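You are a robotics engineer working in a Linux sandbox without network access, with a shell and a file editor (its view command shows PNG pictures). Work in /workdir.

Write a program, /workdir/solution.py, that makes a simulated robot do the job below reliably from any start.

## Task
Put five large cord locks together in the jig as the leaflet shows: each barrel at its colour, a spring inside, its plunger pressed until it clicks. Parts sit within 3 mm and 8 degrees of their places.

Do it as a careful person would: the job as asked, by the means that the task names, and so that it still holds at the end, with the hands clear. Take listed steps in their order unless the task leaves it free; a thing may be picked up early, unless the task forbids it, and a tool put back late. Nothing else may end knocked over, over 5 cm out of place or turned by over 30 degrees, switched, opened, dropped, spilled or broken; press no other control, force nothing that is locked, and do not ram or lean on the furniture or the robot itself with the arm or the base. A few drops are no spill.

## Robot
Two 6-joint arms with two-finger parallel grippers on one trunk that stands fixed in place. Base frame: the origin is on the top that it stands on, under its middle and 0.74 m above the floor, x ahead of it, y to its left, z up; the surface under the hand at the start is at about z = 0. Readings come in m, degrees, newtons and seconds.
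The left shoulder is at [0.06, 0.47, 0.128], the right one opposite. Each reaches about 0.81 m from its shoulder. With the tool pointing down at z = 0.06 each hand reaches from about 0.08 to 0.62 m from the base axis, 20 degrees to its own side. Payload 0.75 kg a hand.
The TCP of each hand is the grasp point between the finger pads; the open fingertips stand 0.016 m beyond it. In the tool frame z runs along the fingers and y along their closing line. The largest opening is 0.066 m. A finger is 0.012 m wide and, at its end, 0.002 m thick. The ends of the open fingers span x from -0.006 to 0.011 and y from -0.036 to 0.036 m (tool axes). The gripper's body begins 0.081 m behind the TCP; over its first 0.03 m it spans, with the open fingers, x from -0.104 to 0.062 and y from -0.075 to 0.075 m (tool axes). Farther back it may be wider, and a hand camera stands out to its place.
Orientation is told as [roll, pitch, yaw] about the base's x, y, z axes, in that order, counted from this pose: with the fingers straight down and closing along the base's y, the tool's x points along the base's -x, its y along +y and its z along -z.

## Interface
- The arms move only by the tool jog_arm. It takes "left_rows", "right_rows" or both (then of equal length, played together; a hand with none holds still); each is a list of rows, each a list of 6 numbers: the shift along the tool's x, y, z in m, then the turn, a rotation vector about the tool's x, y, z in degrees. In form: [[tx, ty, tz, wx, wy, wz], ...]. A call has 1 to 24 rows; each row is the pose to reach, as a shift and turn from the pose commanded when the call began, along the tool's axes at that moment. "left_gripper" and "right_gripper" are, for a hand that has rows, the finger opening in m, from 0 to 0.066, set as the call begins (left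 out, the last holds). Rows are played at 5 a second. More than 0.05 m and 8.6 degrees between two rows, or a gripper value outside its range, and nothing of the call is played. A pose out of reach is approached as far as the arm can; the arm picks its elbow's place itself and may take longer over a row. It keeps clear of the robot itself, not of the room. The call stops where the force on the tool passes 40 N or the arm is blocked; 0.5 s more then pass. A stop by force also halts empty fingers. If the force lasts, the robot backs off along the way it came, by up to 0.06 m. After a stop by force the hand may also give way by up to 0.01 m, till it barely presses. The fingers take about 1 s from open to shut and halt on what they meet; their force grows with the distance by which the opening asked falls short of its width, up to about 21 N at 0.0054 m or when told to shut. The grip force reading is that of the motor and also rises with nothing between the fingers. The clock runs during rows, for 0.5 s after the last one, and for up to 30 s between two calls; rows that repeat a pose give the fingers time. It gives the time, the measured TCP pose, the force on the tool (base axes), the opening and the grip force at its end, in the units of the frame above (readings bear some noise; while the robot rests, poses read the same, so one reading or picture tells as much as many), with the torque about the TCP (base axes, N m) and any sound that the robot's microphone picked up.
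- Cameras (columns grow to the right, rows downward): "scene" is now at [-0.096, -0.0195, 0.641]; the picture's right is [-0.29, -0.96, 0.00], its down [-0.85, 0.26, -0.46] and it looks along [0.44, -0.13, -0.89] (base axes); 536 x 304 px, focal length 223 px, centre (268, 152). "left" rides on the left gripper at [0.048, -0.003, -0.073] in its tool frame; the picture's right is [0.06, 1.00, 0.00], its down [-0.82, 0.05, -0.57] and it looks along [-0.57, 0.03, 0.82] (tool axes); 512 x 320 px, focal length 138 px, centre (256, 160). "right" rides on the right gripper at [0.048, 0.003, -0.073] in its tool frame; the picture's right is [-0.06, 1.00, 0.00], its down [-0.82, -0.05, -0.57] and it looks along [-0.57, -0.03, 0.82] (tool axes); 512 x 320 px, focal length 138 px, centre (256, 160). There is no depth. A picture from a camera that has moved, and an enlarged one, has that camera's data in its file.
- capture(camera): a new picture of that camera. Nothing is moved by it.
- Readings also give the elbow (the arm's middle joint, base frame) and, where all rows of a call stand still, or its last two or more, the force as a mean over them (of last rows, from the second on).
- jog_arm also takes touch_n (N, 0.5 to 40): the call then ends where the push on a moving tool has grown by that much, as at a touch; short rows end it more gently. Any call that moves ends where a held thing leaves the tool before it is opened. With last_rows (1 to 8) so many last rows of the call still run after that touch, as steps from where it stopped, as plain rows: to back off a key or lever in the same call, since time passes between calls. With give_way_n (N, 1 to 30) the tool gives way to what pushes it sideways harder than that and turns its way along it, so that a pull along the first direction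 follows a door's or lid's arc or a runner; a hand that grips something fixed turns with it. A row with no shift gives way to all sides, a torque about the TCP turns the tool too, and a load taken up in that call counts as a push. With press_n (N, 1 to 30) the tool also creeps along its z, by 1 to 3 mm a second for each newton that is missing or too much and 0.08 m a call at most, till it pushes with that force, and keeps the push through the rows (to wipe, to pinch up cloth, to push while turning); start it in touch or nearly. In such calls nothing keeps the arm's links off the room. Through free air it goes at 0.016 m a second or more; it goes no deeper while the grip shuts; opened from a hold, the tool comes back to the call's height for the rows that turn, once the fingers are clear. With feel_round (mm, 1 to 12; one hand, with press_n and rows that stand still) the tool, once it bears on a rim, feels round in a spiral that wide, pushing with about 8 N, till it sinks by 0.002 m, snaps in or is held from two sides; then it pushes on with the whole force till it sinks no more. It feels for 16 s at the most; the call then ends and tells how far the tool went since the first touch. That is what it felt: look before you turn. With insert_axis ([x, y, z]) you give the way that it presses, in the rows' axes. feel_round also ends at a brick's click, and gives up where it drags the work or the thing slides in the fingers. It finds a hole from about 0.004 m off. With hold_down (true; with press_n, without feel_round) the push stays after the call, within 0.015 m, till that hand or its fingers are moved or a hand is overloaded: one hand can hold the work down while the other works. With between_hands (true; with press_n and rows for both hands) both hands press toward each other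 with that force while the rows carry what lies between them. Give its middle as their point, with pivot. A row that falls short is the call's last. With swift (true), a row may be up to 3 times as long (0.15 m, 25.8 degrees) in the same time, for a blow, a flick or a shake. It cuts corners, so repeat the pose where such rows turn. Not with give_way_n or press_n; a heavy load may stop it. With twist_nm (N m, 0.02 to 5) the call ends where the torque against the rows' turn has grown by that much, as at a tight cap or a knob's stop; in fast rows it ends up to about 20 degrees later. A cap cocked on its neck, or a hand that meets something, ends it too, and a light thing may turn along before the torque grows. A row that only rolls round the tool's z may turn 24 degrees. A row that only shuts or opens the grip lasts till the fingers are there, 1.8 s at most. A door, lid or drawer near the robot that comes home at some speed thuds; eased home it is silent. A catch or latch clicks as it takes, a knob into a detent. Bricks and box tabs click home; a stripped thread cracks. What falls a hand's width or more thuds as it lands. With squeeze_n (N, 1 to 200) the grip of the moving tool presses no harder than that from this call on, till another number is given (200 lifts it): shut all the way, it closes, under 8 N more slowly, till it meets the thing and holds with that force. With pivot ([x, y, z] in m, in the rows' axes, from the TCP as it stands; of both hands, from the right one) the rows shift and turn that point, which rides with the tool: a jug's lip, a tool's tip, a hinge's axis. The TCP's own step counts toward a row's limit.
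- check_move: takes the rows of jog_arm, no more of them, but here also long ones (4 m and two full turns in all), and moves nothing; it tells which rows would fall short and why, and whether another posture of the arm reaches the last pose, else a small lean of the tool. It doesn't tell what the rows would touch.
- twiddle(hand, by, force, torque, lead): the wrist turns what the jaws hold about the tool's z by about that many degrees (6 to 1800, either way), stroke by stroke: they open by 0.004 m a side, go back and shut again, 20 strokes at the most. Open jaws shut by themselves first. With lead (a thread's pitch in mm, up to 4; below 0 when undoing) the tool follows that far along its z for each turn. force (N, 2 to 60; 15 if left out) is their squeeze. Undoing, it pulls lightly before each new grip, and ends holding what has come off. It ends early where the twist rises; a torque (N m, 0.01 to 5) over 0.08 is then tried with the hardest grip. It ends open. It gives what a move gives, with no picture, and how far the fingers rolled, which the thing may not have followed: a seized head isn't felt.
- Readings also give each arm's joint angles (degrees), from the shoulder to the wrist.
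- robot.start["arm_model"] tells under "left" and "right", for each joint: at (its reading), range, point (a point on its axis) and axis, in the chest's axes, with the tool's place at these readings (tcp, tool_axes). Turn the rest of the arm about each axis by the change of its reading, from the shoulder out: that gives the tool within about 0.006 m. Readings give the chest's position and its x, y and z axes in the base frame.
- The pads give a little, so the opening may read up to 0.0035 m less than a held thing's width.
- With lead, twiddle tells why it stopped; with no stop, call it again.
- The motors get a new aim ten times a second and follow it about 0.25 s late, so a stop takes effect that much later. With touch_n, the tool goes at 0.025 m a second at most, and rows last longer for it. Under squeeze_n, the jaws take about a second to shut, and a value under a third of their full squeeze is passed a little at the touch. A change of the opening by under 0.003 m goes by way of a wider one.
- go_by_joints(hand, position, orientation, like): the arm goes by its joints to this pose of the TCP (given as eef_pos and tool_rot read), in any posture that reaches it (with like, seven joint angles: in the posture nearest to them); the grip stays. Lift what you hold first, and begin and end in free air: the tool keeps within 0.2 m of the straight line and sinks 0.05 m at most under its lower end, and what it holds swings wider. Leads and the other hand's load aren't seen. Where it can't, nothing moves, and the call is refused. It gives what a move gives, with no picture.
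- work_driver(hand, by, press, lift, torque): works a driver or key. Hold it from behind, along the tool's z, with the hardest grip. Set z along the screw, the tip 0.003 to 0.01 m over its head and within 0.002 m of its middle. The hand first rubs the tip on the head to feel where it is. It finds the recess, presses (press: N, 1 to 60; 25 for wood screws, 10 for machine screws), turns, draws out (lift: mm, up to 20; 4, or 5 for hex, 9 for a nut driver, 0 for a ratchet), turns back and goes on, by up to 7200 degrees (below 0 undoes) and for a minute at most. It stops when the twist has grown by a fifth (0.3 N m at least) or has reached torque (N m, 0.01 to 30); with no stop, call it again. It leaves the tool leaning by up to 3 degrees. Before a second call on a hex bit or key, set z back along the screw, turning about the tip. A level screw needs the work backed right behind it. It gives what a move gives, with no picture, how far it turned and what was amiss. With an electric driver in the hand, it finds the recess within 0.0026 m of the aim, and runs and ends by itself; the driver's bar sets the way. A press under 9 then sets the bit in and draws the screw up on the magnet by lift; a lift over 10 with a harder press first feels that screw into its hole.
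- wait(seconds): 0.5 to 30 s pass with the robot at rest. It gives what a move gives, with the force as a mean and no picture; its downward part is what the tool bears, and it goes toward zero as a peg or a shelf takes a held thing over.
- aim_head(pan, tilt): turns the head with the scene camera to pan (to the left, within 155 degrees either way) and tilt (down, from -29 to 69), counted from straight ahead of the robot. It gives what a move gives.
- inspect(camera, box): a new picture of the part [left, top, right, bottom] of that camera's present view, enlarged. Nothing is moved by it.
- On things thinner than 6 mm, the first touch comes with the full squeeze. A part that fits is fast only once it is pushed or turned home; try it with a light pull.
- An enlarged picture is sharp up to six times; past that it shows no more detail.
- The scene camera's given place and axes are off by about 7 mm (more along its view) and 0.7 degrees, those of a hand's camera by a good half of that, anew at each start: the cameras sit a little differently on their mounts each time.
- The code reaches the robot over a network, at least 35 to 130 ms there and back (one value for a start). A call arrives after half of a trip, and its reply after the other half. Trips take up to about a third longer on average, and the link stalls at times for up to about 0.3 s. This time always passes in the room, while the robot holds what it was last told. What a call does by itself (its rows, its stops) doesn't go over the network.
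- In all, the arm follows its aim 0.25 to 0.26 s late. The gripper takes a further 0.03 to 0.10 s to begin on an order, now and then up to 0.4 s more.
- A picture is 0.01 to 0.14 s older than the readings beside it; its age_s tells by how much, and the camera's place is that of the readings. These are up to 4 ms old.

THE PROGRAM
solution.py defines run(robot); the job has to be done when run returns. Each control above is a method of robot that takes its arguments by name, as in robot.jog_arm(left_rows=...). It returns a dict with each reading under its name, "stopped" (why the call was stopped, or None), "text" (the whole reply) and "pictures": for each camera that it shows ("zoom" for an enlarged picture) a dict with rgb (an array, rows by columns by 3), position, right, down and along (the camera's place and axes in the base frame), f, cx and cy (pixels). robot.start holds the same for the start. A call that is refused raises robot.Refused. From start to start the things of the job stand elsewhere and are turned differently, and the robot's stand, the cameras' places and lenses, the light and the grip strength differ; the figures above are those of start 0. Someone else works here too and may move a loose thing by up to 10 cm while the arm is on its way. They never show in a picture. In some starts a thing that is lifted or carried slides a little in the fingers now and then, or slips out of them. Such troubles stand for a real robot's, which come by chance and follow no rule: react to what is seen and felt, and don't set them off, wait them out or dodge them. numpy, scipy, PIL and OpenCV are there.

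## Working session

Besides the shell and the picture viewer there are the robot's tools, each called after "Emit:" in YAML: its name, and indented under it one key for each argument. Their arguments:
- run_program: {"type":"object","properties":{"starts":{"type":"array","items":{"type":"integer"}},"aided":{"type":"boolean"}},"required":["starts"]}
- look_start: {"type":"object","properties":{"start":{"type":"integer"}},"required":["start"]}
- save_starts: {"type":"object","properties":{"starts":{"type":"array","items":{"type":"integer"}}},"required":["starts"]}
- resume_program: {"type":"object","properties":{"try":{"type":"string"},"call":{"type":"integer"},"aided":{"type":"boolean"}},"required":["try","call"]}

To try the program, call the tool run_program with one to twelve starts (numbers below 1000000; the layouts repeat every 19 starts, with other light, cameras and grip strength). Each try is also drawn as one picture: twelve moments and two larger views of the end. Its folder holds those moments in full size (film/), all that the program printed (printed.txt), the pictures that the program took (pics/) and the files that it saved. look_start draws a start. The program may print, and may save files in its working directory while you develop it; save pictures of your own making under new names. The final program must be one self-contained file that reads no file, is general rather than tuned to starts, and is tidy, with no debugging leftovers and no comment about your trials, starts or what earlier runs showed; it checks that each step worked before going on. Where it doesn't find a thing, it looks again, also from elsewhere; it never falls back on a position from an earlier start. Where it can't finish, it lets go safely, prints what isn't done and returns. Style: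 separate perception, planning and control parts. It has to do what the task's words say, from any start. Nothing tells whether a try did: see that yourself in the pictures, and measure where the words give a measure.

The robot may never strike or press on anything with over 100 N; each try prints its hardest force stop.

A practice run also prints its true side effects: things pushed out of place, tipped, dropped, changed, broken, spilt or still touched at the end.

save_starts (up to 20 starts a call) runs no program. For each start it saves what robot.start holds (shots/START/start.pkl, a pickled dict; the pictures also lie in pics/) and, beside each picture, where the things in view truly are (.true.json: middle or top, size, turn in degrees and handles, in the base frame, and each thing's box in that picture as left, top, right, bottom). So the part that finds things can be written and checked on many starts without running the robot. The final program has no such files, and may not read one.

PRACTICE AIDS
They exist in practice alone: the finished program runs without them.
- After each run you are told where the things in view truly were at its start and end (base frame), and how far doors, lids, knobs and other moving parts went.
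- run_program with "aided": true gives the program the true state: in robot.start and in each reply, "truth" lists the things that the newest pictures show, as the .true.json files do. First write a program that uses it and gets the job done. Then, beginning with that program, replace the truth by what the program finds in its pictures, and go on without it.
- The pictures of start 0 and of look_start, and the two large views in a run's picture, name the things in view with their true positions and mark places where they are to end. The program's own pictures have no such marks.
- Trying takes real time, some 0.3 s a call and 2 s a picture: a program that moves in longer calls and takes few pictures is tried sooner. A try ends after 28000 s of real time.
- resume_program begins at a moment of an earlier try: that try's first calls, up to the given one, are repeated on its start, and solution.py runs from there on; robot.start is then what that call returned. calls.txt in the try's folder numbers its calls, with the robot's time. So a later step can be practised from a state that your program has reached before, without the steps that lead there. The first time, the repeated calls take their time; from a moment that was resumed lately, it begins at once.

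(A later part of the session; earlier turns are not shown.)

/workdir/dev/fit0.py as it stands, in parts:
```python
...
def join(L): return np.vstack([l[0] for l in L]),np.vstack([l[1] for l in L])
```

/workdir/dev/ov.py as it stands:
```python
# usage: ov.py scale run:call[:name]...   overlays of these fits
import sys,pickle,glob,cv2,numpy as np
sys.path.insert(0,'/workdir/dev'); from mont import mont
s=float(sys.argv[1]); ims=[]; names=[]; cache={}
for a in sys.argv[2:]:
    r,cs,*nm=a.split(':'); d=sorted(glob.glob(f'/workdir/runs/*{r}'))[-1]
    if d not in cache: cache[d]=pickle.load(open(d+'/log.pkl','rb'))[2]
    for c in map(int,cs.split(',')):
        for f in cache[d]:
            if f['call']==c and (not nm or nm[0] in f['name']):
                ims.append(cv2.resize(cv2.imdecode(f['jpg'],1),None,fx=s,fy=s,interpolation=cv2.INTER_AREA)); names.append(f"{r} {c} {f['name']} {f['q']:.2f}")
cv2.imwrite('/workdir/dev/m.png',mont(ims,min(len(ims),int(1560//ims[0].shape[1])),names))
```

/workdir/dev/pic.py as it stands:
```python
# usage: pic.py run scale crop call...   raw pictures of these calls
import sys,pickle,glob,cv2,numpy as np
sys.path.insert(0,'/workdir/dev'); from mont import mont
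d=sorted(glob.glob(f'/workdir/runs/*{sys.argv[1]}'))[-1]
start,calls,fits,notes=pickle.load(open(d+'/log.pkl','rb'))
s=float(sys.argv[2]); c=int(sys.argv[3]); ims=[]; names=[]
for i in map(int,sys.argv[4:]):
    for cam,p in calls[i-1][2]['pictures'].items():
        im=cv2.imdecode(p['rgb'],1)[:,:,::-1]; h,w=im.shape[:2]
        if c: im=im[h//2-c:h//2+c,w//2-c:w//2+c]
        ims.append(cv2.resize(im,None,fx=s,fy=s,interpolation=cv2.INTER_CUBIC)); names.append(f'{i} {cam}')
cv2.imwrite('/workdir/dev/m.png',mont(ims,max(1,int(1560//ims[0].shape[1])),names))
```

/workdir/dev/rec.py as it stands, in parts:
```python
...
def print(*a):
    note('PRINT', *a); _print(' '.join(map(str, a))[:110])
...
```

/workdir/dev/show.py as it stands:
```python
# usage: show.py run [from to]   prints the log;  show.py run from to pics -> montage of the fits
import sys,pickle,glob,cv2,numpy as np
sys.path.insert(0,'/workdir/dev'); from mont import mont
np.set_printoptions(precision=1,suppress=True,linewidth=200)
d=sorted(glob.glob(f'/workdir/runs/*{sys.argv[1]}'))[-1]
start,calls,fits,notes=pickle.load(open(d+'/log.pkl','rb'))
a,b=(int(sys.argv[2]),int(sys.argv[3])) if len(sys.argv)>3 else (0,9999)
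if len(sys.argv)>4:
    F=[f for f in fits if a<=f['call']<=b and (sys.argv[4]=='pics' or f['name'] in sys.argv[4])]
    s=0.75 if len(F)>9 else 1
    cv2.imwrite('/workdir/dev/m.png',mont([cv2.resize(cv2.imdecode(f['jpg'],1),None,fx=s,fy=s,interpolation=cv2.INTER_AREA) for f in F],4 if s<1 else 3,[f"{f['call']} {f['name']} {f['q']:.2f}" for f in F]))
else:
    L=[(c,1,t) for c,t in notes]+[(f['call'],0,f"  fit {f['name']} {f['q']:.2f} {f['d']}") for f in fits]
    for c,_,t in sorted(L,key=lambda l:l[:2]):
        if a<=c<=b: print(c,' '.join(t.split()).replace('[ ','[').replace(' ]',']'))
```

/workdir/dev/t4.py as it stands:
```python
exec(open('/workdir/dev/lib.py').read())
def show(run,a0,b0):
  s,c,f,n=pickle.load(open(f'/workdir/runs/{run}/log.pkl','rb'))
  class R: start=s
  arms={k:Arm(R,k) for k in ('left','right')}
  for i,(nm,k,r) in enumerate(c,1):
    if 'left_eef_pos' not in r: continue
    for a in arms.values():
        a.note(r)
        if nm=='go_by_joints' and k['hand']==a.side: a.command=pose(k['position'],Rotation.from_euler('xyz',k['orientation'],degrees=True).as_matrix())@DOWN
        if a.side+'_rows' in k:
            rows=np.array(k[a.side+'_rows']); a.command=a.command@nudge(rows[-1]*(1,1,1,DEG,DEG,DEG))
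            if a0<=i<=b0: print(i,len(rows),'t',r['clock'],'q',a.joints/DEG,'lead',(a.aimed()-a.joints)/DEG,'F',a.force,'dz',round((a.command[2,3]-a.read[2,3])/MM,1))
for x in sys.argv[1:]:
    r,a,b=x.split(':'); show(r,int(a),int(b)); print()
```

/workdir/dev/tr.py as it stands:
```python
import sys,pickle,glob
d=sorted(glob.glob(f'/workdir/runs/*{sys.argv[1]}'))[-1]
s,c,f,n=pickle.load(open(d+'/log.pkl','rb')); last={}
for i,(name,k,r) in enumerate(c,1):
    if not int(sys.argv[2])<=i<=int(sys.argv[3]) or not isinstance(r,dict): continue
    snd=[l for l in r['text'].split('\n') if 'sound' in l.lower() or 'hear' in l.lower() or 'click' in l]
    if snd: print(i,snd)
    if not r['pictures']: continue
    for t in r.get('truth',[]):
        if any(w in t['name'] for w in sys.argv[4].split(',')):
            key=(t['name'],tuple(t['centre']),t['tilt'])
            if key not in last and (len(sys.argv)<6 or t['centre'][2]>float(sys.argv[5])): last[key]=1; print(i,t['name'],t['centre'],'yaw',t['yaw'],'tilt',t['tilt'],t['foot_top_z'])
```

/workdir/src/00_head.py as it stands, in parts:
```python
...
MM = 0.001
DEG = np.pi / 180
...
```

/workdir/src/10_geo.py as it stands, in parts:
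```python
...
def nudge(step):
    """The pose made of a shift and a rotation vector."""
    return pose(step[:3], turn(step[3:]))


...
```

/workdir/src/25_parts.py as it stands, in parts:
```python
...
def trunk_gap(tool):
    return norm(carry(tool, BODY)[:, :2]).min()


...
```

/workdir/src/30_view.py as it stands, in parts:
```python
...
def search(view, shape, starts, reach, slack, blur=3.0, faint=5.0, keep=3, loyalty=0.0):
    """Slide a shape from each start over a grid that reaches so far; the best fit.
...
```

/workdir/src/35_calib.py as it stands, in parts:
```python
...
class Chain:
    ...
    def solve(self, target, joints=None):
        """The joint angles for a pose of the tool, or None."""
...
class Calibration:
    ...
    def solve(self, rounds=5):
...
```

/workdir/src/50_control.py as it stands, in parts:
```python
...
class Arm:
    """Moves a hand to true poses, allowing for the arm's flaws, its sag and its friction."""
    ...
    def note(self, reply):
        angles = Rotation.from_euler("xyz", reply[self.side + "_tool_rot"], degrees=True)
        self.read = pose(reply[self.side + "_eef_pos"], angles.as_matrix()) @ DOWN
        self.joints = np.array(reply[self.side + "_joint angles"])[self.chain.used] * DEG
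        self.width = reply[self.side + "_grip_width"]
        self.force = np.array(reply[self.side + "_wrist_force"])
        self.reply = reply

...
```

```bash
cd /workdir; python dev/show.py 019_start7 28 45 | cut -c1-250; python - <<'E'
import pickle,glob
d=glob.glob('/workdir/runs/019_start7')[0]
s,c,f,n=pickle.load(open(d+'/log.pkl','rb'))
print(c[40][0], len(c[40][1]['right_rows']), c[40][2]['text'][:900])
print(s['arm_model']['right']['range'])
E
echo; python dev/show.py 019_start8 200 225 | cut -c1-200; python dev/tr.py 019_start8 195 225 "blue barrel,blue cord,base"
```

```text
28 fit nest plate 0.81 [0.4 -0.6 0.5 -0.2 -0.6 0.1]
30 land l [-1.1 1. -1.2] [-0.5 -0.1 -0.1] q [37. 15. 94. 13. 73. 81.]
31 fit base 0.87 [-1. -0.7 -1.5 -0.2 -0.1 -0.1]
32 land l [-0. 1. -1.5] [-0.1 0.1 0.2] q [108. -26. 140. -31. 54. 41.]
33 fit nest plate 0.74 [-0.3 -0.4 -0.8 -0. 0.3 -0.1]
33 [0.6 -2.5 4.6 0.5 -0.1 -0.1 -0.2 0.3 0.4 -0.1 -1. 3.5 -1.9 0.4 0.2 1.1]
36 land r [0.4 0.2 -7.5] [0.1 0.9 -0.2] q [66. 44. 49. -0. 59. -0.]
37 fit fingers 0.92 [-0.4 3.5 1.1 -0. 0.3 -0.4]
38 fit base 0.77 [2.7 2.4 -6.7 1.2 -1.5 0.3]
39 land r [-2.8 -0.5 -9.] [0.7 0.7 -0.1] q [71. 43. 51. -18. 60. 62.]
40 fit base 0.52 [5.7 0.7 1.8 -0.5 -0.1 -0.5]
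41 Traceback (most recent call last): File "solution.py", line 1736, in run job.calibrate(arm); note(arm.rig.flaws / np.r_[spread(1, 1), [DEG] * 10]) ~~~~~~~~~~~~~^^^^^ File "solution.py", line 1475, in calibrate self.travel(arm, tool) ~~~~~~~~~~~^^^
41 PRINT on.py", line 1118, in play raise Trouble(self.reply["stopped"] or f"the {self.side} arm fell short") <run_path>.Trouble: the right arm fell short
jog_arm 24 clock: 83.0
left_eef_pos: [0.2061, 0.4689, 0.2506]
left_tool_rot: [0.1, 0.8, -4.0]
left_wrist_force: [-2.2, -0.9, -1.2]
left_moment: [0.08, -0.08, 0.0]
left_grip_width: 0.066
left_gripper_force: 0.0
left_joint angles: [0.5, -39.7, 0.0, 119.5, -0.1, 101.1, -3.5]
left_elbow: [-0.0861, 0.4711, 0.3969]
right_eef_pos: [0.0699, -0.0014, 0.1302]
right_tool_rot: [-71.6, -40.4, 146.2]
right_wrist_force: [-0.4, 7.1, -1.4]
right_moment: [-0.15, 0.16, 0.03]
right_grip_width: 0.0658
right_gripper_force: 0.1
right_joint angles: [102.1, 9.7, 0.0, 132.0, -131.9, 46.5, 103.4]
right_elbow: [0.0369, -0.3629, 0.414]
right hand out of reach, approached as far as the arm can: row 21 (row 21: the arm would meet the robot's body; short by 0.018 m and 4.0 degrees)
right joints allow a turn about the tool's z of: [0.0, -100.0]
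chest position: [-0.0, 0.0001, 0.128]
chest axes: [[1.0, 0.0, 0.0], [0.0, 1.0, 0.0], [0
[[-175.0, 175.0], [-104.0, 70.0], [0.0, 0.0], [2.0, 178.0], [-175.0, 175.0], [-105.0, 126.0], [-175.0, 175.0]]

200 fit jig 0.85 [-0.2 0.1 0.2 -0.1 0.1 0.3]
201 land l [-0.6 1.1 -7.7] [-0.3 -0.8 0.2] q [63. 48. 47. 10. 78. 154.]
202 land l [-0.1 0.5 3.1] [0.2 -0.1 0.1] q [63. 47. 47. 10. 78. 154.]
203 land l [-0.8 0.4 1.3] [-0.1 0. 0.2] q [63. 47. 47. 10. 78. 154.]
204 land l [0.2 -0.5 -0.6] [-0.1 0.1 -0.1] q [63. 48. 46. 10. 78. 154.]
205 fit barrel 0.76 [2.3 -0. 0.1 -0. -5.8 0.1]
205 held [2.6 -0.1 15.7] [4.1 0.1]
206 fit jig 0.68 [-0.8 0.2 0. 0.3 -0.2 -0.2]
207 land l [-0.3 0.1 -8.9] [-0.3 -0.6 -0.2] q [64. 55. 33. 8. 90. 155.]
208 land l [-0.3 -0.3 5.8] [0.2 0.4 0.1] q [64. 54. 33. 8. 90. 155.]
209 land l [-0.4 0.7 -6.3] [-0. -0.6 -0.1] q [64. 55. 33. 7. 90. 155.]
210 land l [-0.4 0.9 -7.6] [-0.2 -0.5 0.1] q [64. 55. 34. 7. 89. 155.]
211 land l [-0.6 0.3 1.3] [-0. 0. -0.] q [64. 54. 33. 8. 90. 155.]
212 fit barrel 0.77 [0.7 -0. -0. -0.1 -1.7 0.1]
212 held [2.8 -0.1 15.8] [2.4 0.]
213 fit jig 0.65 [0.2 0. -0.3 0.2 -0.1 -0.1]
214 glide l [2.1 0.7 8.2] [0.1 0.7 -0.1] F [-7.5 13.4 -2.4] w 18.9
215 WIGGLE 0.003 [-1.7 -0.2 -15.1] F [0.5 -1.8 -3.3]
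216 glide l [0.7 0.4 -1.2] [-0.2 -0.3 -0.] F [10. -18.6 0.] w 18.9
217 glide l [0.5 0.2 0.7] [0.1 -0. -0.2] F [8.2 -18.7 0.5] w 18.9
218 glide l [0.4 0.3 0.7] [0.1 0.1 -0.2] F [8.9 -16.7 1.5] w 18.9
219 glide l [0.4 -0.8 7.] [0.3 0.5 -0.] F [-4.8 10.6 -2.] w 18.9
220 WIGGLE 0.003 [-0.5 -0.2 -6.2] F [5.2 -10.7 -0.6]
221 glide l [-0. -1.1 3.6] [0.3 0.4 0.2] F [8.1 -15.7 5.5] w 18.9
222 PRINT Again: the left arm can't reach that far.
222 Traceback (most recent call last): File "solution.py", line 1739, in run job.accomplish(t) ~~~~~~~~~~~~~~^^^ File "solution.py", line 1660, in accomplish self.unload(arm) ~~~~~~~~~~~^^^^^ File "so
222 PRINT on.py", line 1092, in joints_for raise Trouble(f"the {self.side} arm can't reach that far") <run_path>.Trouble: the left arm can't reach that far
196 jig base [0.29, -0.045, 0.019] yaw -90.0 tilt 0 [0.0, 0.038]
```

```bash
cd /workdir; python dev/show.py 019_start16 530 556 | cut -c1-200; python dev/tr.py 019_start16 530 560 "blue"; python dev/show.py 019_start16 104 116 | cut -c1-200;  python dev/show.py 019_start16 262 276 | cut -c1-200; ls runs/019_start16
```

```text
530 fit plunger 0.79 [-0.4 -1.1 1.4 0.1 -0.1 -0.1]
530 held [2.9 -0.2 19.] [0.1 -0.1]
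532 land r [-3.1 -0.6 -3.7] [0.3 -0.7 -0.2] q [56. 26. 75. -4. 79. 148.]
533 fit plunger 0.74 [-0.1 -0.1 -0.2 0. 0.3 0.4]
533 held [2.9 -0.2 19.2] [-0.2 -0.2]
534 fit jig 0.62 [0.6 -0.6 0. -0.4 -0.3 -0.2]
535 land r [-1.9 0.3 -2.7] [0.1 -0.5 -0.2] q [56. 28. 78. -3. 74. 148.]
536 land r [-1.8 -0.3 -1.3] [0.2 -0.1 -0.1] q [56. 28. 78. -3. 74. 148.]
537 land r [1.3 -0.9 0.2] [0.1 0.2 0.1] q [56. 28. 78. -3. 74. 148.]
538 land r [-1. 0.6 -0.5] [0.1 -0.4 0.3] q [56. 28. 77. -3. 75. 148.]
539 land r [-0.5 0. 0.] [-0. 0. -0.1] q [56. 28. 78. -3. 74. 148.]
540 fit plunger 0.77 [-0.1 -0. 0.2 0. 0. 0.2]
540 held [3. -0.2 18.9] [-0.3 -0.2]
541 fit jig 0.67 [-0.5 0.1 0.8 0.1 0.5 0.1]
542 glide r [-0.2 0.5 -1.5] [-0. -0.2 -0.3] F [2. 3.4 2.7] w 18.3
543 glide r [0.3 0.1 0.9] [0.1 0.2 0.2] F [1. 1.8 2.9] w 18.3
544 glide r [0. -0.4 0.] [0.2 0.1 0.2] F [1.9 2.9 2.8] w 18.3
545 glide r [0.1 0.2 5.7] [-0.3 0.4 0.] F [-3.9 -5.3 8.2] w 18.3
546 glide r [0.2 0.4 8.7] [-0.4 0.4 0.] F [-2.3 -4.5 12.5] w 18.3
547 glide r [0.7 1.9 11.6] [-0.6 0.8 -0.] F [-2.2 -2.2 16.8] w 18.3
548 glide r [0.5 3.1 14.2] [-0.7 1. -0.1] F [-0.9 1.1 18.] w 18.3
549 glide r [0.6 4.1 16.9] [-0.8 1.3 -0.2] F [-3. -1.4 20.3] w 18.3
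550 glide r [0.4 5.7 19.2] [-1. 1.6 -0.4] F [-0.7 0.2 24.] w 18.3
551 glide r [0.5 6.9 21.6] [-1.3 1.9 -0.4] F [-1.4 -2. 25.6] w 18.3
553 glide r [-2.3 -2.4 -1.3] [0.6 -0.7 0.1] F [0.6 -0.7 -4.2] w 33.5
554 fit jig 0.58 [0.2 0.4 -0.5 0.3 -0.3 0.1]
554 fit jig 0.65 [1.1 -1.5 5.6 0.1 -0. -0.]
554 SEATED blue plunger False False
554 PLAN white plunger right cost 0.0 lean 0 at [380.1 -207.7]
556 land r [-2. 0.6 -1.8] [-0.3 -0.2 -0.2] q [42. 15. 94. -3. 70. -99.]
530 blue lock barrel [0.339, -0.08, 0.034] yaw 90.0 tilt 0 [0.018, 0.05]
530 blue lock plunger [0.353, -0.291, 0.11] yaw -31.0 tilt 0 [0.094, 0.126]
533 blue lock plunger [0.337, -0.08, 0.102] yaw 90.0 tilt 1 [0.086, 0.117]
540 blue lock plunger [0.339, -0.08, 0.07] yaw 89.0 tilt 1 [0.054, 0.085]
541 blue lock plunger [0.339, -0.08, 0.069] yaw 89.0 tilt 1 [0.054, 0.085]
554 blue lock plunger [0.338, -0.081, 0.056] yaw 92.0 tilt 6 [0.039, 0.073]
104 fit jig 0.71 [1. -0.6 -0.6 -0.1 0.3 0.3]
105 land l [-0.9 0.9 -3.5] [-0. 0.6 0.2] q [59. 39. 63. -4. 79. -32.]
106 land l [-1.2 0.5 -1.] [0.2 0.1 0.1] q [59. 39. 63. -4. 79. -32.]
107 land l [0.3 -0.3 -0.6] [0.1 0.1 -0.1] q [59. 39. 62. -4. 79. -32.]
108 fit barrel 0.52 [0. -0.1 0.3 -0.2 -0.4 -0.4]
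108 held [2.3 0.6 17.7] [0.2 0.4]
109 fit jig 0.65 [0.3 0.5 0.6 0.9 0.1 0.]
110 glide l [0.8 0. -0.1] [0.4 -0.3 -0.3] F [1.8 -3. 5.3] w 19.1
111 glide l [0.7 -0.2 4.2] [-0.3 0. 0.] F [3.3 -4.9 12.4] w 19.1
112 WIGGLE 0.003 [0. -0.2 -0.5] F [2.8 -6. 12.4]
113 WIGGLE 0.005 [-0.3 0.4 -9.3] F [5.4 -10. 4.1]
114 glide l [0.3 0.1 0.4] [-0.1 0.4 -0.1] F [6.8 -10.3 3.4] w 18.7
115 glide l [0.3 0.4 2.9] [-0.2 -0.2 -0.] F [4.3 -6.5 6.3] w 18.7
262 fit jig 0.62 [-0. 0.3 0.6 0.1 0. -0.]
263 land l [0.3 -0.2 0.1] [-0.2 -0. 0.2] q [63. 58. 29. 4. 76. 158.]
264 fit barrel 0.75 [0. -0.1 0. -0.2 -0.1 -0.4]
264 held [3.8 -0.2 18.4] [19.3 0.9]
265 fit jig 0.63 [0.1 -0.1 -0.3 0.1 -0.1 -0.]
266 glide l [0.7 -0.6 -0.2] [-0. -0. -0.] F [0.1 -0.4 3.4] w 19.1
267 glide l [0.7 -1.4 4.3] [0.3 0.6 -0.1] F [5.4 -11.9 9.1] w 19.1
268 WIGGLE 0.003 [0.1 -0.9 -0.4] F [8.9 -15.4 7.]
269 WIGGLE 0.005 [-0. -2. -1.7] F [4.9 -9.4 2.8]
270 glide l [0.4 -2.7 5.9] [0.4 1.1 0.2] F [9.5 -18.9 6.2] w 19.1
271 WIGGLE 0.003 [-0.3 3.6 -6.8] F [8.4 -17.7 3.3]
272 WIGGLE 0.005 [-0.4 1.8 -3.1] F [8.3 -15.9 6.4]
273 glide l [0.1 1.7 3.2] [0.1 -0.2 -0.4] F [6.9 -12.4 8.2] w 19.1
275 glide l [-1.6 2.2 14.5] [0.1 0.6 0.1] F [-3.9 9.5 -0.6] w 33.1
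276 fit jig 0.68 [-1.6 -1. -0.5 -0.8 0.3 -0.4]
276 fit jig 0.69 [0.3 0.1 1.2 -0. -0. 0.1]
276 SEATED white barrel True True
276 PLAN spring for the red lock left cost 0.2 lean 10 at [471.8 100.6]
calls.txt
film
film.png
log.pkl
pics
printed.txt
solution.py
```

```bash
cd /workdir; python dev/show.py 019_start16 276 530 | grep -E "SEATED|PLAN" | cut -c1-150; python dev/tr.py 019_start16 276 620 "spring" 0.02 | awk '$0 ~ /0.33[0-9]|0.34[0-9]/' | tail -22
```

```text
276 SEATED white barrel True True
276 PLAN spring for the red lock left cost 0.2 lean 10 at [471.8 100.6]
307 SEATED spring for the red lock True True
307 PLAN spring for the yellow lock left cost 0.2 lean 10 at [428.2 42.8]
339 SEATED spring for the yellow lock True True
339 PLAN spring for the green lock right cost 0.9 lean 20 at [456.6 -1.7]
374 SEATED spring for the green lock True True
374 PLAN spring for the blue lock right cost 0.2 lean 0 at [438.2 -58.]
407 SEATED spring for the blue lock True True
407 PLAN spring for the white lock right cost 0.0 lean 0 at [421.3 -161.6]
429 SEATED spring for the white lock True True
429 PLAN red plunger right cost 0.2 lean 10 at [441.4 -240.9]
460 SEATED red plunger True True
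460 PLAN yellow plunger right cost 0.0 lean 0 at [342.6 -350.9]
487 SEATED yellow plunger True True
487 PLAN green plunger right cost 0.0 lean 0 at [200.8 -71.6]
518 SEATED green plunger True True
518 PLAN blue plunger right cost 0.0 lean 0 at [353.5 -294.3]
291 large coil spring [0.338, 0.03, 0.092] yaw -114.0 tilt 1 [0.084, 0.1]
301 large coil spring [0.339, 0.029, 0.058] yaw -114.0 tilt 1 [0.05, 0.065]
323 large coil spring [0.339, -0.007, 0.093] yaw -157.0 tilt 2 [0.086, 0.101]
332 large coil spring [0.339, -0.009, 0.059] yaw -158.0 tilt 2 [0.052, 0.067]
339 large coil spring [0.339, -0.008, 0.028] yaw -178.0 tilt 0 [0.02, 0.035]
357 large coil spring [0.339, -0.043, 0.094] yaw -147.0 tilt 0 [0.086, 0.101]
358 large coil spring [0.339, -0.043, 0.093] yaw -147.0 tilt 0 [0.086, 0.101]
367 large coil spring [0.339, -0.043, 0.064] yaw -147.0 tilt 0 [0.057, 0.072]
374 large coil spring [0.339, -0.044, 0.028] yaw -142.0 tilt 0 [0.02, 0.035]
391 large coil spring [0.337, -0.078, 0.098] yaw -20.0 tilt 3 [0.09, 0.106]
401 large coil spring [0.339, -0.079, 0.062] yaw -20.0 tilt 3 [0.054, 0.07]
407 large coil spring [0.338, -0.082, 0.032] yaw -13.0 tilt 30 [0.022, 0.041]
419 large coil spring [0.338, -0.115, 0.096] yaw 74.0 tilt 0 [0.088, 0.103]
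422 large coil spring [0.339, -0.117, 0.058] yaw 75.0 tilt 2 [0.05, 0.066]
429 large coil spring [0.338, -0.116, 0.028] yaw 90.0 tilt 0 [0.02, 0.035]
475 large coil spring [0.339, -0.082, 0.032] yaw -13.0 tilt 30 [0.022, 0.041]
480 large coil spring [0.339, -0.009, 0.028] yaw -178.0 tilt 0 [0.02, 0.035]
518 large coil spring [0.339, -0.082, 0.032] yaw -13.0 tilt 29 [0.022, 0.041]
585 large coil spring [0.339, -0.115, 0.028] yaw 89.0 tilt 0 [0.02, 0.035]
```

```bash
cd /workdir; python dev/show.py 019_start16 388 407 | cut -c1-150; python dev/ov.py 1 019_start16:339,374,407:spring; cp dev/m.png dev/m1.png; python dev/pic.py 019_start16 1 0 339 374 407 401 402 518; python - <<'E'
import cv2,numpy as np
a=cv2.imread('/workdir/dev/m1.png'); b=cv2.imread('/workdir/dev/m.png'); print(a.shape,b.shape)
E
```

```text
388 fit spring 0.59 [0.9 -1.3 -1.3 0.3 -0.6 0.]
388 held [0.3 0.2 15.7] [0.9 -0.5]
390 land r [-1.1 0.7 -3.] [0.3 -0.3 -0.] q [56. 26. 76. -2. 77. 147.]
391 fit spring 0.69 [-1.1 -0.2 1.6 -0.3 0.2 -0.]
391 held [1.4 0.1 14.2] [0.7 -0.3]
392 fit jig 0.71 [-1.1 -0.4 0.5 -0.6 0.5 0.1]
393 land r [-0.8 -1.1 -2.6] [0.2 -0.6 -0.1] q [56. 28. 80. -2. 71. 146.]
394 land r [-0.4 -0.9 -1.8] [0.2 -0. -0.2] q [55. 28. 81. -2. 70. 146.]
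395 land r [-0.9 0.4 -0.3] [-0. -0.1 0.] q [56. 28. 80. -2. 70. 147.]
396 land r [-1.6 -0.9 -0.3] [-0. -0. -0.1] q [56. 27. 81. -2. 70. 147.]
397 land r [0.4 1. 0.5] [-0.2 -0. 0.] q [56. 28. 80. -2. 70. 147.]
398 land r [0.1 1.5 -0.4] [-0. -0.1 0.] q [56. 28. 80. -2. 71. 147.]
399 land r [0.9 -0.8 -2.3] [0.2 0.1 0.1] q [55. 28. 80. -2. 70. 146.]
400 land r [-0.1 0.1 -0.9] [0.1 -0. 0.] q [55. 28. 80. -2. 70. 147.]
401 fit spring 0.86 [-0.3 -0.1 0.5 -0.1 0.1 -0.]
401 held [1.7 0. 13.7] [0.6 -0.1]
402 fit jig 0.66 [0.6 -0.5 0.4 -0.1 -0.4 0.1]
403 glide r [0.3 -0.2 0.3] [0.3 0.1 0.1] F [1.8 2.9 3.1] w 10.5
405 glide r [-1.5 -1.5 -1.] [0.6 -0.7 -0.3] F [1.6 2.6 -4.2] w 24.6
406 land r [-0.8 -1.2 -1.3] [0.1 -0.3 0.1] q [53. 19. 88. -4. 72. 144.]
407 fit jig 0.67 [0.1 -0.6 -0.3 0.3 0.6 0.]
407 fit spring 0.72 [1.7 0.1 0.6 0.2 -1.3 0.]
407 SEATED spring for the blue lock True True
407 PLAN spring for the white lock right cost 0.0 lean 0 at [421.3 -161.6]
(320, 1536, 3) (640, 1536, 3)
```

View /workdir/dev/m.png

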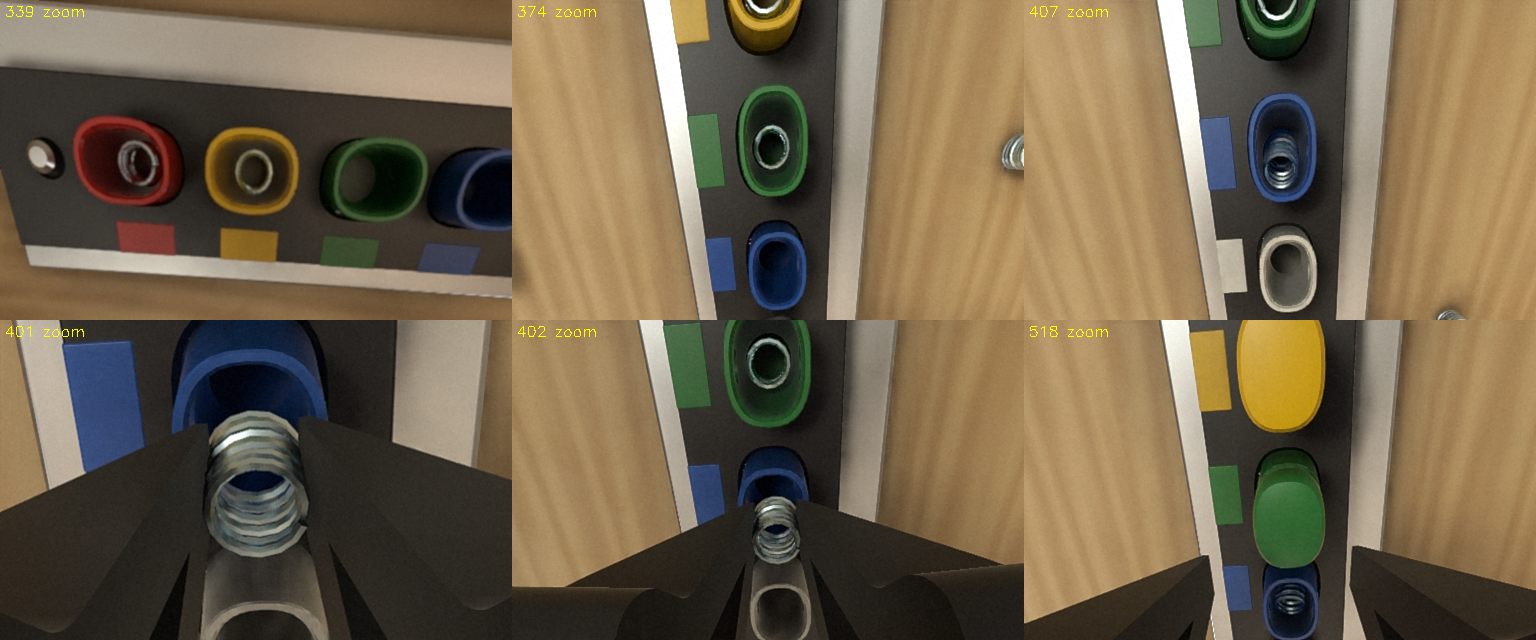

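```bash
cd /workdir; python dev/show.py 019_start8 176 200 | cut -c1-130; python - <<'E'
import pickle,glob,re,numpy as np
for d in sorted(glob.glob('/workdir/runs/01[89]_*')):
    s,c,f,n=pickle.load(open(d+'/log.pkl','rb')); last=None; out=[]
    for call,t in n:
        if t.startswith('PLAN'): last=None; name=t[5:t.index(' cost')]; lean=int(re.search(r'lean (\d+)',t)[1])
        if t.startswith('held'):
            v=np.array(list(map(float,re.findall(r'-?\d+\.?\d*',t))))
            exp={'nest':11,'barr':19.1,'plun':19.3,'spri':14.5}[[k for k in('nest','barr','plun','spri') if k in name][0]]
            if last is None:
                if abs(v[2]-exp)>3.2: out.append(f'{call} {name[-22:]} first dz {v[2]-exp:.1f} lean{lean}')
            elif abs(v[2]-last[2])>2.2 or abs(v[3]-last[3])>4: out.append(f'{call} {name[-22:]} dz {v[2]-last[2]:.1f} dl {v[3]-last[3]:.0f}')
            last=v
    print(d.split('/')[-1],len(c),'; '.join(out))
E
python -c "import mujoco" 2>&1 | tail -1
```

```text
176 fit barrel 0.81 [0.2 -0. -0.2 -0. 0.1 0.]
176 held [4.1 -0. 18.7] [-10. 0.3]
177 fit jig 0.71 [0.4 0.1 -0.1 0. -0.3 -0.]
178 glide l [0.7 0.8 -7.7] [0.2 0.2 -0.2] F [3.8 -4.9 1.3] w 18.9
179 glide l [0.7 -0.2 3.9] [0.1 -0. -0.2] F [1.2 -2.6 3.2] w 18.9
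180 WIGGLE 0.003 [-0.2 0.5 -3.8] F [2.7 -4.4 3.4]
181 glide l [0.6 -0.1 2.9] [0.1 0.1 -0.] F [2.7 -5.6 7.8] w 18.9
183 glide l [-0.3 1.1 -4.5] [0.6 1.2 -0.2] F [1.1 -2.5 -5.] w 33.0
184 fit jig 0.75 [-0.3 0.2 0.3 0.1 0. 0.2]
184 fit jig 0.77 [0.4 0.2 -0.6 0.1 0.2 -0.]
184 SEATED green barrel True True
184 PLAN blue barrel left cost 0.6 lean 10 at [415.5 186.2]
185 land l [-1. -0.2 -2.] [0.6 0.4 0.2] q [42. 23. 81. -4. 80. -73.]
186 fit barrel 0.77 [-1.2 0.8 -1.6 -0.1 0.2 3.9]
187 land l [-1.2 -0.3 -3.3] [0.6 0.4 0.2] q [42. 27. 86. -4. 71. -68.]
188 land l [0.2 -0. -0.9] [-0. -0. 0.1] q [41. 27. 86. -4. 71. -68.]
189 fit barrel 0.77 [0.1 -0. 0.6 -0. -0. 0.2]
190 glide l [-0.2 -0.4 0.6] [-0. -0.2 0.3] F [1.1 -1.3 3.9] w 33.0
191 glide l [-0.2 0.4 -0.5] [0.3 0.2 -0.1] F [-2. 1.8 2.3] w 33.0
192 glide l [0.6 -0.4 1.1] [0.1 0.1 -0.] F [0.2 -1.3 3.1] w 33.0
193 glide l [0.6 0.2 -3.6] [-0.1 -0.2 -0.1] F [3. -2. 2.4] w 33.0
195 glide l [-0.4 2.4 1.5] [0.4 0.5 -0.4] F [1.6 -2. -4.2] w 18.9
196 fit barrel 0.84 [-0.1 -0.4 0.3 0. 0.2 0.4]
196 held [1.9 -0.1 15.7] [10. 0.2]
198 land l [0.2 1. -6.6] [-0.2 -0.9 -0.3] q [63. 48. 36. 10. 89. 154.]
199 fit barrel 0.78 [0. -0. 0.1 -0.1 -0.1 -0.1]
199 held [1.9 -0.1 15.6] [9.9 0.1]
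200 fit jig 0.85 [-0.2 0.1 0.2 -0.1 0.1 0.3]
018_start0 602 573 white plunger right first dz 3.8 lean0
018_start1 499 274 or the green lock left dz -2.6 dl -0; 280 or the green lock left dz 2.3 dl -0
018_start2 593 66 nest plate left first dz 4.4 lean0; 76 nest plate left dz 4.9 dl 0; 399 r the white lock right first dz 3.7 lean0; 497 green plunger right first dz 3.5 lean0
018_start3 43 
018_start4 579 270 white barrel left dz -3.4 dl -2; 275 white barrel left dz 3.2 dl 0; 281 white barrel left dz -0.1 dl 8; 284 white barrel left dz 0.6 dl -8; 428 red plunger right first dz 3.7 lean0; 478 green plunger right first dz 4.0 lean10; 534 white plunger right first dz 4.5 lean0; 545 white plunger right dz -0.5 dl 10; 552 white plunger right dz 0.6 dl -10
018_start5 521 364 red plunger right dz 1.1 dl -4; 372 red plunger right dz -2.1 dl 7; 376 red plunger right dz 2.0 dl -5; 382 red plunger right dz -1.9 dl 4; 414 yellow plunger right dz -1.0 dl -4; 438 green plunger right first dz 3.4 lean10; 490 white plunger right first dz 3.6 lean0
019_start10 583 
019_start11 542 251  for the red lock left dz -4.5 dl 1; 298 or the green lock left first dz -3.5 lean0
019_start12 83 
019_start13 597 
019_start14 559 352 or the blue lock right first dz -7.9 lean0
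019_start15 685 327  for the red lock left dz -2.9 dl 0; 388 or the green lock left first dz -6.2 lean0
019_start16 601 241 white barrel left dz 0.3 dl -10; 357 r the green lock right dz 3.0 dl 0
019_start3 590 383 r the white lock right first dz -3.3 lean10; 386 r the white lock right dz 6.6 dl 0
019_start6 637 86 nest plate right dz -0.3 dl 6; 93 nest plate right dz 0.1 dl -5; 360  the yellow lock right first dz -3.8 lean10
019_start7 41 
019_start8 222 196 blue barrel left first dz -3.4 lean10; 205 blue barrel left dz 0.1 dl -6
019_start9 575 255  for the red lock left first dz 4.7 lean0; 258  for the red lock left dz -4.1 dl 0; 336 for the blue lock left dz -3.3 dl 0; 452 yellow plunger right dz 1.5 dl -4; 456 yellow plunger right dz 1.2 dl -6
```

```bash
cd /workdir; python dev/t4.py 019_start8:198:221 | cut -c1-170
```

```text
198 11 t 348.8 q [ 63.3  48.2  36.   10.2  88.8 154.3] lead [-0.04 -0.55 -0.17  0.15 -0.25 -0.26] F [-2.9  3.9  0.8] dz 6.6
201 7 t 351.9 q [ 63.3  48.2  46.6  10.2  78.3 153.6] lead [-0.02 -0.69 -0.2   0.1   0.    0.11] F [-4.8  9.  -2.6] dz 7.7
202 8 t 354.1 q [ 63.4  47.1  46.6  10.   78.4 153.8] lead [-0.14 -0.32 -0.24  0.36 -0.16  0.11] F [ 1.5 -1.3  2.5] dz 4.8
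203 8 t 356.3 q [ 63.3  47.2  46.8  10.4  78.2 153.6] lead [-0.09 -0.24 -0.42  0.12 -0.12  0.25] F [-0.4 -0.9  3.1] dz 4.7
204 8 t 358.6 q [ 63.2  47.5  46.5  10.5  78.1 153.7] lead [ 0.   -0.4  -0.23 -0.03 -0.06  0.25] F [ 0.8 -2.2  3. ] dz 5.7
207 9 t 362.0 q [ 64.2  55.1  33.1   7.6  89.7 155.1] lead [-0.09 -1.16 -0.44  0.11  0.1   0.08] F [  4.7 -10.3   2.7] dz 13.9
208 8 t 364.3 q [ 64.2  53.8  32.7   7.6  90.2 155. ] lead [-0.09 -0.76  0.02  0.05 -0.21  0.04] F [-1.2  1.8  1.5] dz 8.1
209 8 t 366.5 q [ 64.3  54.7  33.3   7.3  89.7 155.1] lead [-0.21 -1.33 -0.56  0.34  0.2  -0.06] F [ 2.9 -8.   0.7] dz 16.8
210 8 t 368.8 q [ 64.2  54.6  33.7   7.5  89.4 154.9] lead [-0.15 -1.48 -1.18  0.27  0.66  0.05] F [  6.7 -10.8  -0.1] dz 21.8
211 8 t 371.1 q [ 64.2  53.9  33.3   7.6  89.9 155. ] lead [-0.15 -1.01 -1.2   0.16  0.48  0.  ] F [  5.8 -11.5   0.8] dz 17.5
214 3 t 373.3 q [ 64.2  55.8  29.2   6.8  92.8 155. ] lead [ 0.19  0.14 -1.88 -0.05  0.74  0.16] F [-7.5 13.4 -2.4] dz 8.6
215 16 t 377.2 q [ 64.4  57.7  28.4   6.8  93.  154.9] lead [-0.01 -1.76 -1.08 -0.05  0.54  0.26] F [ 0.5 -1.8 -3.3] dz 23.6
216 2 t 378.3 q [ 64.5  57.1  30.3   6.7  91.4 155. ] lead [ 0.03 -2.22 -0.28 -0.17 -0.07  0.39] F [ 10.  -18.6   0. ] dz 25.0
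217 2 t 379.3 q [ 64.5  56.5  31.8   6.5  90.2 155.3] lead [ 0.06 -2.13 -0.21 -0.09 -0.19  0.2 ] F [  8.2 -18.7   0.5] dz 23.6
218 2 t 380.3 q [ 64.5  56.2  32.4   6.5  89.8 155.3] lead [ 0.1  -1.75 -0.75 -0.    0.1   0.02] F [  8.9 -16.7   1.5] dz 22.4
219 2 t 381.4 q [ 64.6  56.1  31.4   6.5  90.5 155.2] lead [ 0.04 -1.26 -0.29  0.08 -0.32 -0.06] F [-4.8 10.6 -2. ] dz 15.1
220 16 t 385.2 q [ 64.6  56.7  31.4   6.5  90.3 155. ] lead [ 0.04 -1.86 -0.29  0.08 -0.12  0.14] F [  5.2 -10.7  -0.6] dz 21.2
221 3 t 386.6 q [ 64.6  56.   32.8   6.5  89.2 155. ] lead [-0.03 -1.3  -0.61  0.17  0.17  0.24] F [  8.1 -15.7   5.5] dz 17.3
```

```bash
cd /workdir; python dev/ov.py 0.75 019_start14:352:spring 019_start15:327,388:spring 019_start11:251,298:spring 019_start3:383,386:spring 019_start9:255,258,336:spring 019_start16:357:spring 019_start6:360:spring; python dev/show.py 019_start14 345 372 | grep -E "held|glide|fit spring" | cut -c1-110
```

```text
345 fit spring 0.68 [-0.3 1.6 1.7 -0.3 -1. 0.2]
348 fit spring 0.71 [-0.5 0.1 1.1 -0.3 -1.5 -0.]
349 glide r [-1.9 -2. -12.2] [-0.4 1.4 -0.2] F [5.2 7. -1.1] w 24.6
351 glide r [-1.2 -1.6 -2.2] [-0.1 1.1 -0.] F [1.3 2.1 -2.7] w 10.5
352 fit spring 0.77 [-1.9 1. 2.5 -0.3 -0.2 -0.]
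352 held [1.8 0.3 6.6] [1.6 0.7]
355 fit spring 0.78 [-0.3 -0. 0.4 0.1 0. -0.]
355 held [2.1 0.3 6.2] [1.6 0.5]
361 fit spring 0.86 [-0. 0.1 0. -0.1 0.5 0.]
361 held [2. 0.3 6.1] [1.1 0.6]
364 glide r [-1.2 -2.3 -1.8] [0.1 -0.7 0.] F [0.4 0.6 -4.1] w 24.6
366 fit spring 0.89 [0.2 0.3 0.2 1.3 0. 0.]
368 fit spring 0.82 [-1.1 0.5 1.8 0. -0.1 0.]
```

View /workdir/dev/m.png

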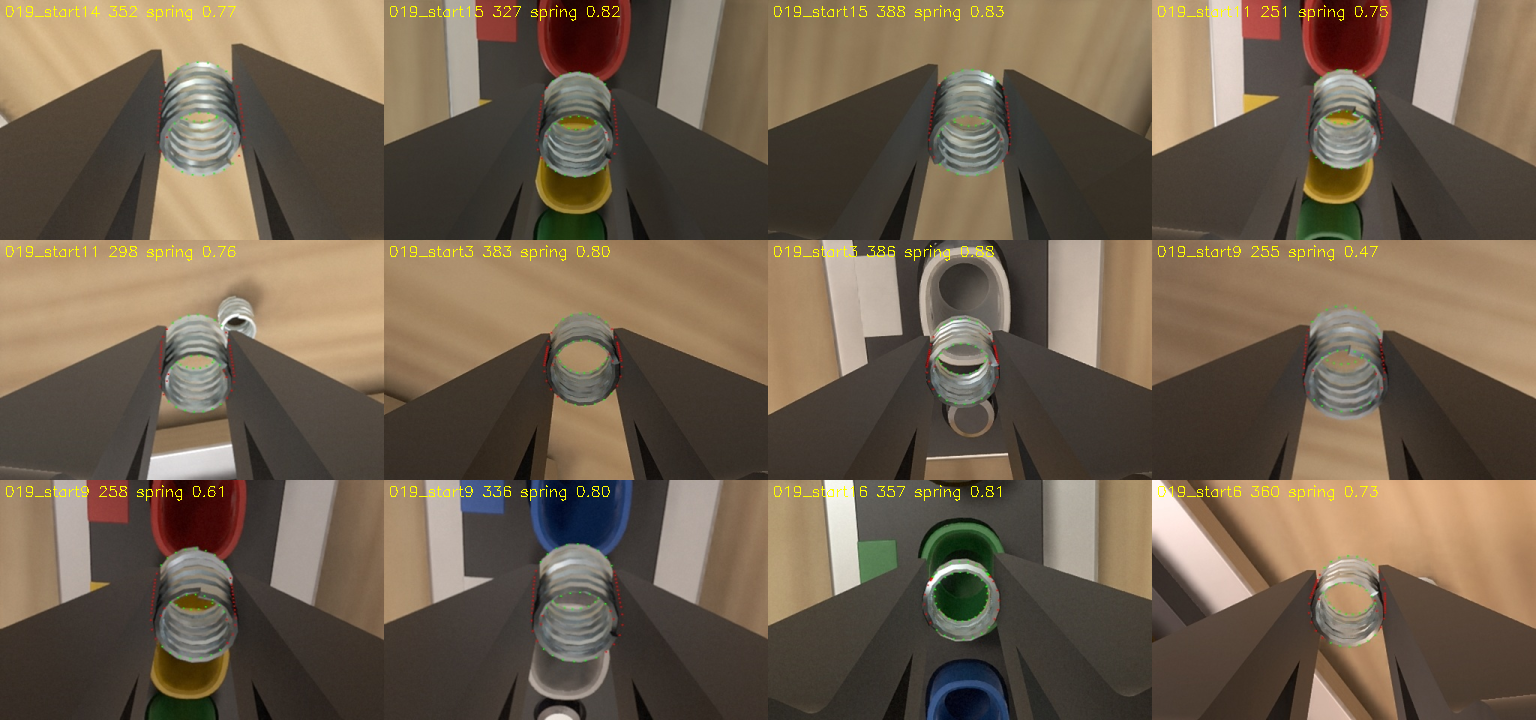

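```bash
cd /workdir; cat dev/replay.py; cat > dev/t7.py <<'E'
exec(open('/workdir/dev/lib.py').read())
s,c,f,n=pickle.load(open('/workdir/runs/019_start7/log.pkl','rb'))
class R: start=s
a=Arm(R,'right'); a.note(c[38][2]); T0=a.read; j=a.joints
for row in c[40][1]['right_rows']:
    T=T0@nudge(np.array(row)*(1,1,1,DEG,DEG,DEG)); k=a.chain.solve(T,j); j=j if k is None else k
    print(T[:3,3]/MM,j/DEG,round(trunk_gap(T)/MM))
print([ (t['name'],t['centre']) for t in s['truth'] if 'plate' in t['name'] or 'base' in t['name']])
E
python dev/t7.py
```

```text
"""Replays a recorded run with its own solution.py, and collects every hand-camera search."""
import sys,pickle,glob,cv2,numpy as np,os
def replay(name,upto=10**9,patch=None):
    d=sorted(glob.glob(f'/workdir/runs/*{name}'))[-1]
    start,calls,fits,notes=pickle.load(open(d+'/log.pkl','rb'))
    class End(BaseException): pass
    class R:
        class Refused(Exception): pass
        def __init__(s): s.start=start; s.i=0
        def __getattr__(s,n):
            def call(**k):
                if s.i>=min(len(calls),upto): raise End
                m,kk,r=calls[s.i]; s.i+=1
                assert m==n,(s.i,m,n)
                if not isinstance(r,dict): raise R.Refused(r[1])
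                r=dict(r); r['pictures']={c:{**p,'rgb':cv2.imdecode(p['rgb'],1)} for c,p in r['pictures'].items()}; return r
            return call
    G={'__name__':'sol'}; exec(open(d+'/solution.py').read(),G); robot=R(); out=[]
    G['Recorder'].save=lambda s:None
    s0=G['search']
    def search(view,shape,starts,*a,**k):
        f=s0(view,shape,starts,*a,**k)
        if view.joints is not None:
            out.append(dict(call=robot.i,name=shape.name,rgb=view.rgb,f=view.f,c=view.centre,read=view.read,place=view.place.copy(),joints=view.joints,covered=view.covered.copy(),pose=f.pose,q=f.quality,guess=starts[0],truth=calls[robot.i-1][2].get('truth'),tool=[a.tool for a in JOB[0].arms if a.rig is view.rig][0]))
        return f
    G['search']=search; JOB=[]; i0=G['Job'].__init__
    def init(s,r): i0(s,r); JOB.append(s)
    G['Job'].__init__=init
    if patch: patch(G)
    try: G['run'](robot)
    except End: pass
    return out,G,JOB[0]
if __name__=='__main__':
    for n in sys.argv[1:]:
        out,G,job=replay(n); pickle.dump(out,open(f'/workdir/dev/fits_{n}.pkl','wb')); print(n,len(out))
[304.18 109.24 111.83] [ 73.79  41.82  54.5  -24.84  60.13  65.54] 202
[295.37 102.47 113.25] [ 76.17  40.34  58.19 -31.86  60.41  68.57] 188
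[286.55  95.71 114.68] [ 78.43  38.74  62.45 -38.75  60.26  71.47] 174
[277.74  88.94 116.11] [ 80.57  37.03  67.21 -45.57  59.74  74.32] 160
[268.92  82.18 117.53] [ 82.54  35.21  72.37 -52.38  58.91  77.19] 147
[260.11  75.41 118.96] [ 84.33  33.3   77.83 -59.23  57.83  80.1 ] 135
[251.29  68.65 120.38] [ 85.91  31.29  83.51 -66.16  56.56  83.06] 126
[242.48  61.88 121.81] [ 87.26  29.18  89.3  -73.23  55.12  86.05] 120
[233.66  55.12 123.24] [ 88.34  26.99  95.13 -80.47  53.53  89.05] 109
[224.84  48.35 124.66] [ 89.11  24.69 100.88 -87.93  51.77  92.01] 95
[216.03  41.59 126.09] [ 89.52  22.29 106.48 -95.64  49.81  94.92] 85
[207.21  34.82 127.51] [  89.54   19.78  111.82 -103.66   47.57   97.74] 77
[189.08  30.41 128.55] [  91.29   18.17  115.12 -107.56   47.49   99.16] 56
[170.95  26.   129.59] [  93.04   16.66  118.15 -111.24   47.47  100.25] 38
[152.81  21.59 130.63] [  94.77   15.2   120.98 -114.84   47.4   101.21] 27
[134.68  17.18 131.67] [  96.49   13.82  123.56 -118.23   47.31  101.86] 10
[116.55  12.77 132.71] [  98.17   12.5   125.93 -121.58   47.11  102.39] 15
[ 98.41   8.36 133.75] [  99.84   11.24  128.06 -124.75   46.82  102.65] 12
[ 80.28   3.94 134.79] [ 101.46   10.02  129.98 -127.91   46.39  102.83] 22
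[ 62.15  -0.47 135.83] [ 103.05    8.87  131.65 -130.93   45.81  102.79] 29
[ 44.01  -4.88 136.87] [ 104.58    7.77  133.11 -133.98   45.05  102.73] 46
[ 25.88  -9.29 137.91] [ 106.08    6.73  134.33 -136.94   44.11  102.51] 65
[ 27.52 -12.59 122.3 ] [ 105.71    7.91  135.09 -137.53   43.4   101.92] 65
[ 29.27 -16.48 106.84] [ 105.34    9.1   135.86 -138.13   42.69  101.34] 65
[('jig base', [0.34, 0.155, 0.019]), ('nest plate', [0.093, 0.182, 0.007])]
```

```bash
cd /workdir; cat dev/pano.py dev/t5.py dev/t6.py dev/build.sh; sed -n 1,30p dev/lib.py; ls runs | tr '\n' ' '; nproc
```

```text
exec(open('/workdir/dev/lib.py').read())
def panos(run):
    s,c,f,n=pickle.load(open(f'/workdir/runs/{run}/log.pkl','rb')); out=[]
    for i,(nm,k,r) in enumerate(c):
        if nm=='inspect' and k['camera']=='scene' and k['box'][:2]==[0,38] and i+12<=len(c):
            ps=[x[2]['pictures']['zoom'] for x in c[i:i+12]]; im=[cv2.imdecode(p['rgb'],1) for p in ps]
            tr={}
            for x in c[i:i+12]:
                for t in x[2].get('truth',[]): tr[(t['name'],tuple(t['centre']))]=t
            out.append((i+1,{**ps[0],'rgb':np.vstack([np.hstack(im[j:j+4]) for j in (0,4,8)])},list(tr.values())))
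    return out
exec(open('/workdir/dev/pano.py').read())
i,pic,tr=panos('018_start0')[1]; v=View(pic,Rig())
cv2.imwrite('/workdir/dev/m.png',v.rgb[280:700,800:1500,::-1])
s,c,f,n=pickle.load(open(f'/workdir/runs/018_start3/log.pkl','rb')); ch=Chain(s,'right')
T,P,A=ch.walk(np.array([101.7,14.3,106.6,-70.7,58.7,-118.1])*DEG); print(P/MM,T[:3,3]/MM, norm(carry(T,BODY)[:,:2]).min())
for run in (0,1,2,4,5):
    s,c,f,n=pickle.load(open(f'/workdir/runs/018_start{run}/log.pkl','rb'))
    class R: start=s
    arms=[Arm(R,k) for k in ('left','right')]; m=[]
    for nm,k,r in c:
        if 'left_eef_pos' in r:
            for a in arms: a.note(r); T,P,A=a.chain.walk(a.joints); m.append((norm(P[4,:2]),norm(carry(T,BODY)[:,:2]).min()))
    print(np.min(m,0)/MM)
exec(open('/workdir/dev/pano.py').read())
s,c,f,n=pickle.load(open(f'/workdir/runs/018_start0/log.pkl','rb'))
class R:
    start=s; Refused=KeyError; i=4
    def __getattr__(self,nm):
        def call(**k):
            r=dict(c[R.i][2]); R.i+=1; r['pictures']={a:{**p,'rgb':cv2.imdecode(p['rgb'],1)} for a,p in r['pictures'].items()}; return r
        return call
job=Job(R()); t=time.time(); job.bench.survey(0,60); print(time.time()-t)
for th in job.bench.parts[:2]:
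    t=time.time(); sp=job.planner.free_spots(th); print(time.time()-t,[(round(c,1),T[:2,3],round(yaw_of(T)/DEG)) for c,T in sp[::12]])
#!/bin/bash
# usage: build.sh [extra files...]  -> solution.py
cd /workdir; cat src/[0-7]*.py "$@" > solution.py; python3 -c "import ast;ast.parse(open('solution.py').read())"
import glob,pickle,sys,time
for f in sorted(glob.glob('/workdir/src/[0-7]*.py')): exec(open(f).read())
sys.path.insert(0,'/workdir/dev'); from mont import mont
np.set_printoptions(precision=2,suppress=True,linewidth=200)
class Fixed:
    def __init__(s,T): s.T=T
    def place(s,*a): return s.T
def mkview(l,rig=None):
    R=l['read']; pic=dict(rgb=l['rgb'],f=l['f'],cx=l['c'][0]+.5,cy=l['c'][1]+.5,position=R[:3,3],right=R[:3,0],down=R[:3,1],along=R[:3,2])
    return View(pic,rig or Fixed(l['place']),l.get('joints'))
def draw(v,shape,T,s=1,img=None,col=(0,255,0),gamma=0.7):
    im=cv2.resize(((v.rgb[:,:,::-1]/255.)**gamma*255).astype(np.uint8),None,fx=s,fy=s,interpolation=cv2.INTER_CUBIC) if img is None else img
    _,px,_=v.outline(shape,T); sh=v.shows(px)
    for u,k in zip((px+0.5)*s-0.5,sh):
        if abs(u).max()<1e4: cv2.circle(im,tuple(np.round(u*8).astype(int)),5,col if k else (0,0,255),-1,cv2.LINE_AA,3)
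    return im
def bundle(views,Ts,make,th,free,scales=(3,2,1.5,1,1,1),faint=5,slack=spread(10,1.0),guess=None,per=None):
    th=dict(th); T0=list(guess or Ts); Ts=list(Ts); W=np.diag(slack**-2.)
    for sc in scales:
      for rep in range(3):
        A=np.eye(len(free))*1; b=np.zeros(len(free)); keep=[]; rs=[]
        def shapes(i):
            mk=(lambda t:make(t,per[i])) if per else make
            S=mk(th); Ds=[]
            for k in free:
                for e in (0.003,-0.003):
                    S2=mk({**th,k:th[k]+e})
                    if len(S2.points)==len(S.points): break
                Ds.append((S2.points-S.points)/e)
            return S,Ds
002_start1 003_start1 004_start1 005_start1 006_start1 007_start1 007_start5 008_start1 008_start5 009_start1 009_start5 010_start1 010_start5 011_start1 011_start5 012_start1 012_start8 013_start19 013_start20 013_start22 013_start23 013_start26 013_start28 013_start29 013_start31 013_start33 013_start37 014_start1 015_start1 016_start1 016_start8 017_start1 017_start8 018_start0 018_start1 018_start2 018_start3 018_start4 018_start5 019_start10 019_start11 019_start12 019_start13 019_start14 019_start15 019_start16 019_start3 019_start6 019_start7 019_start8 019_start9 2
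```

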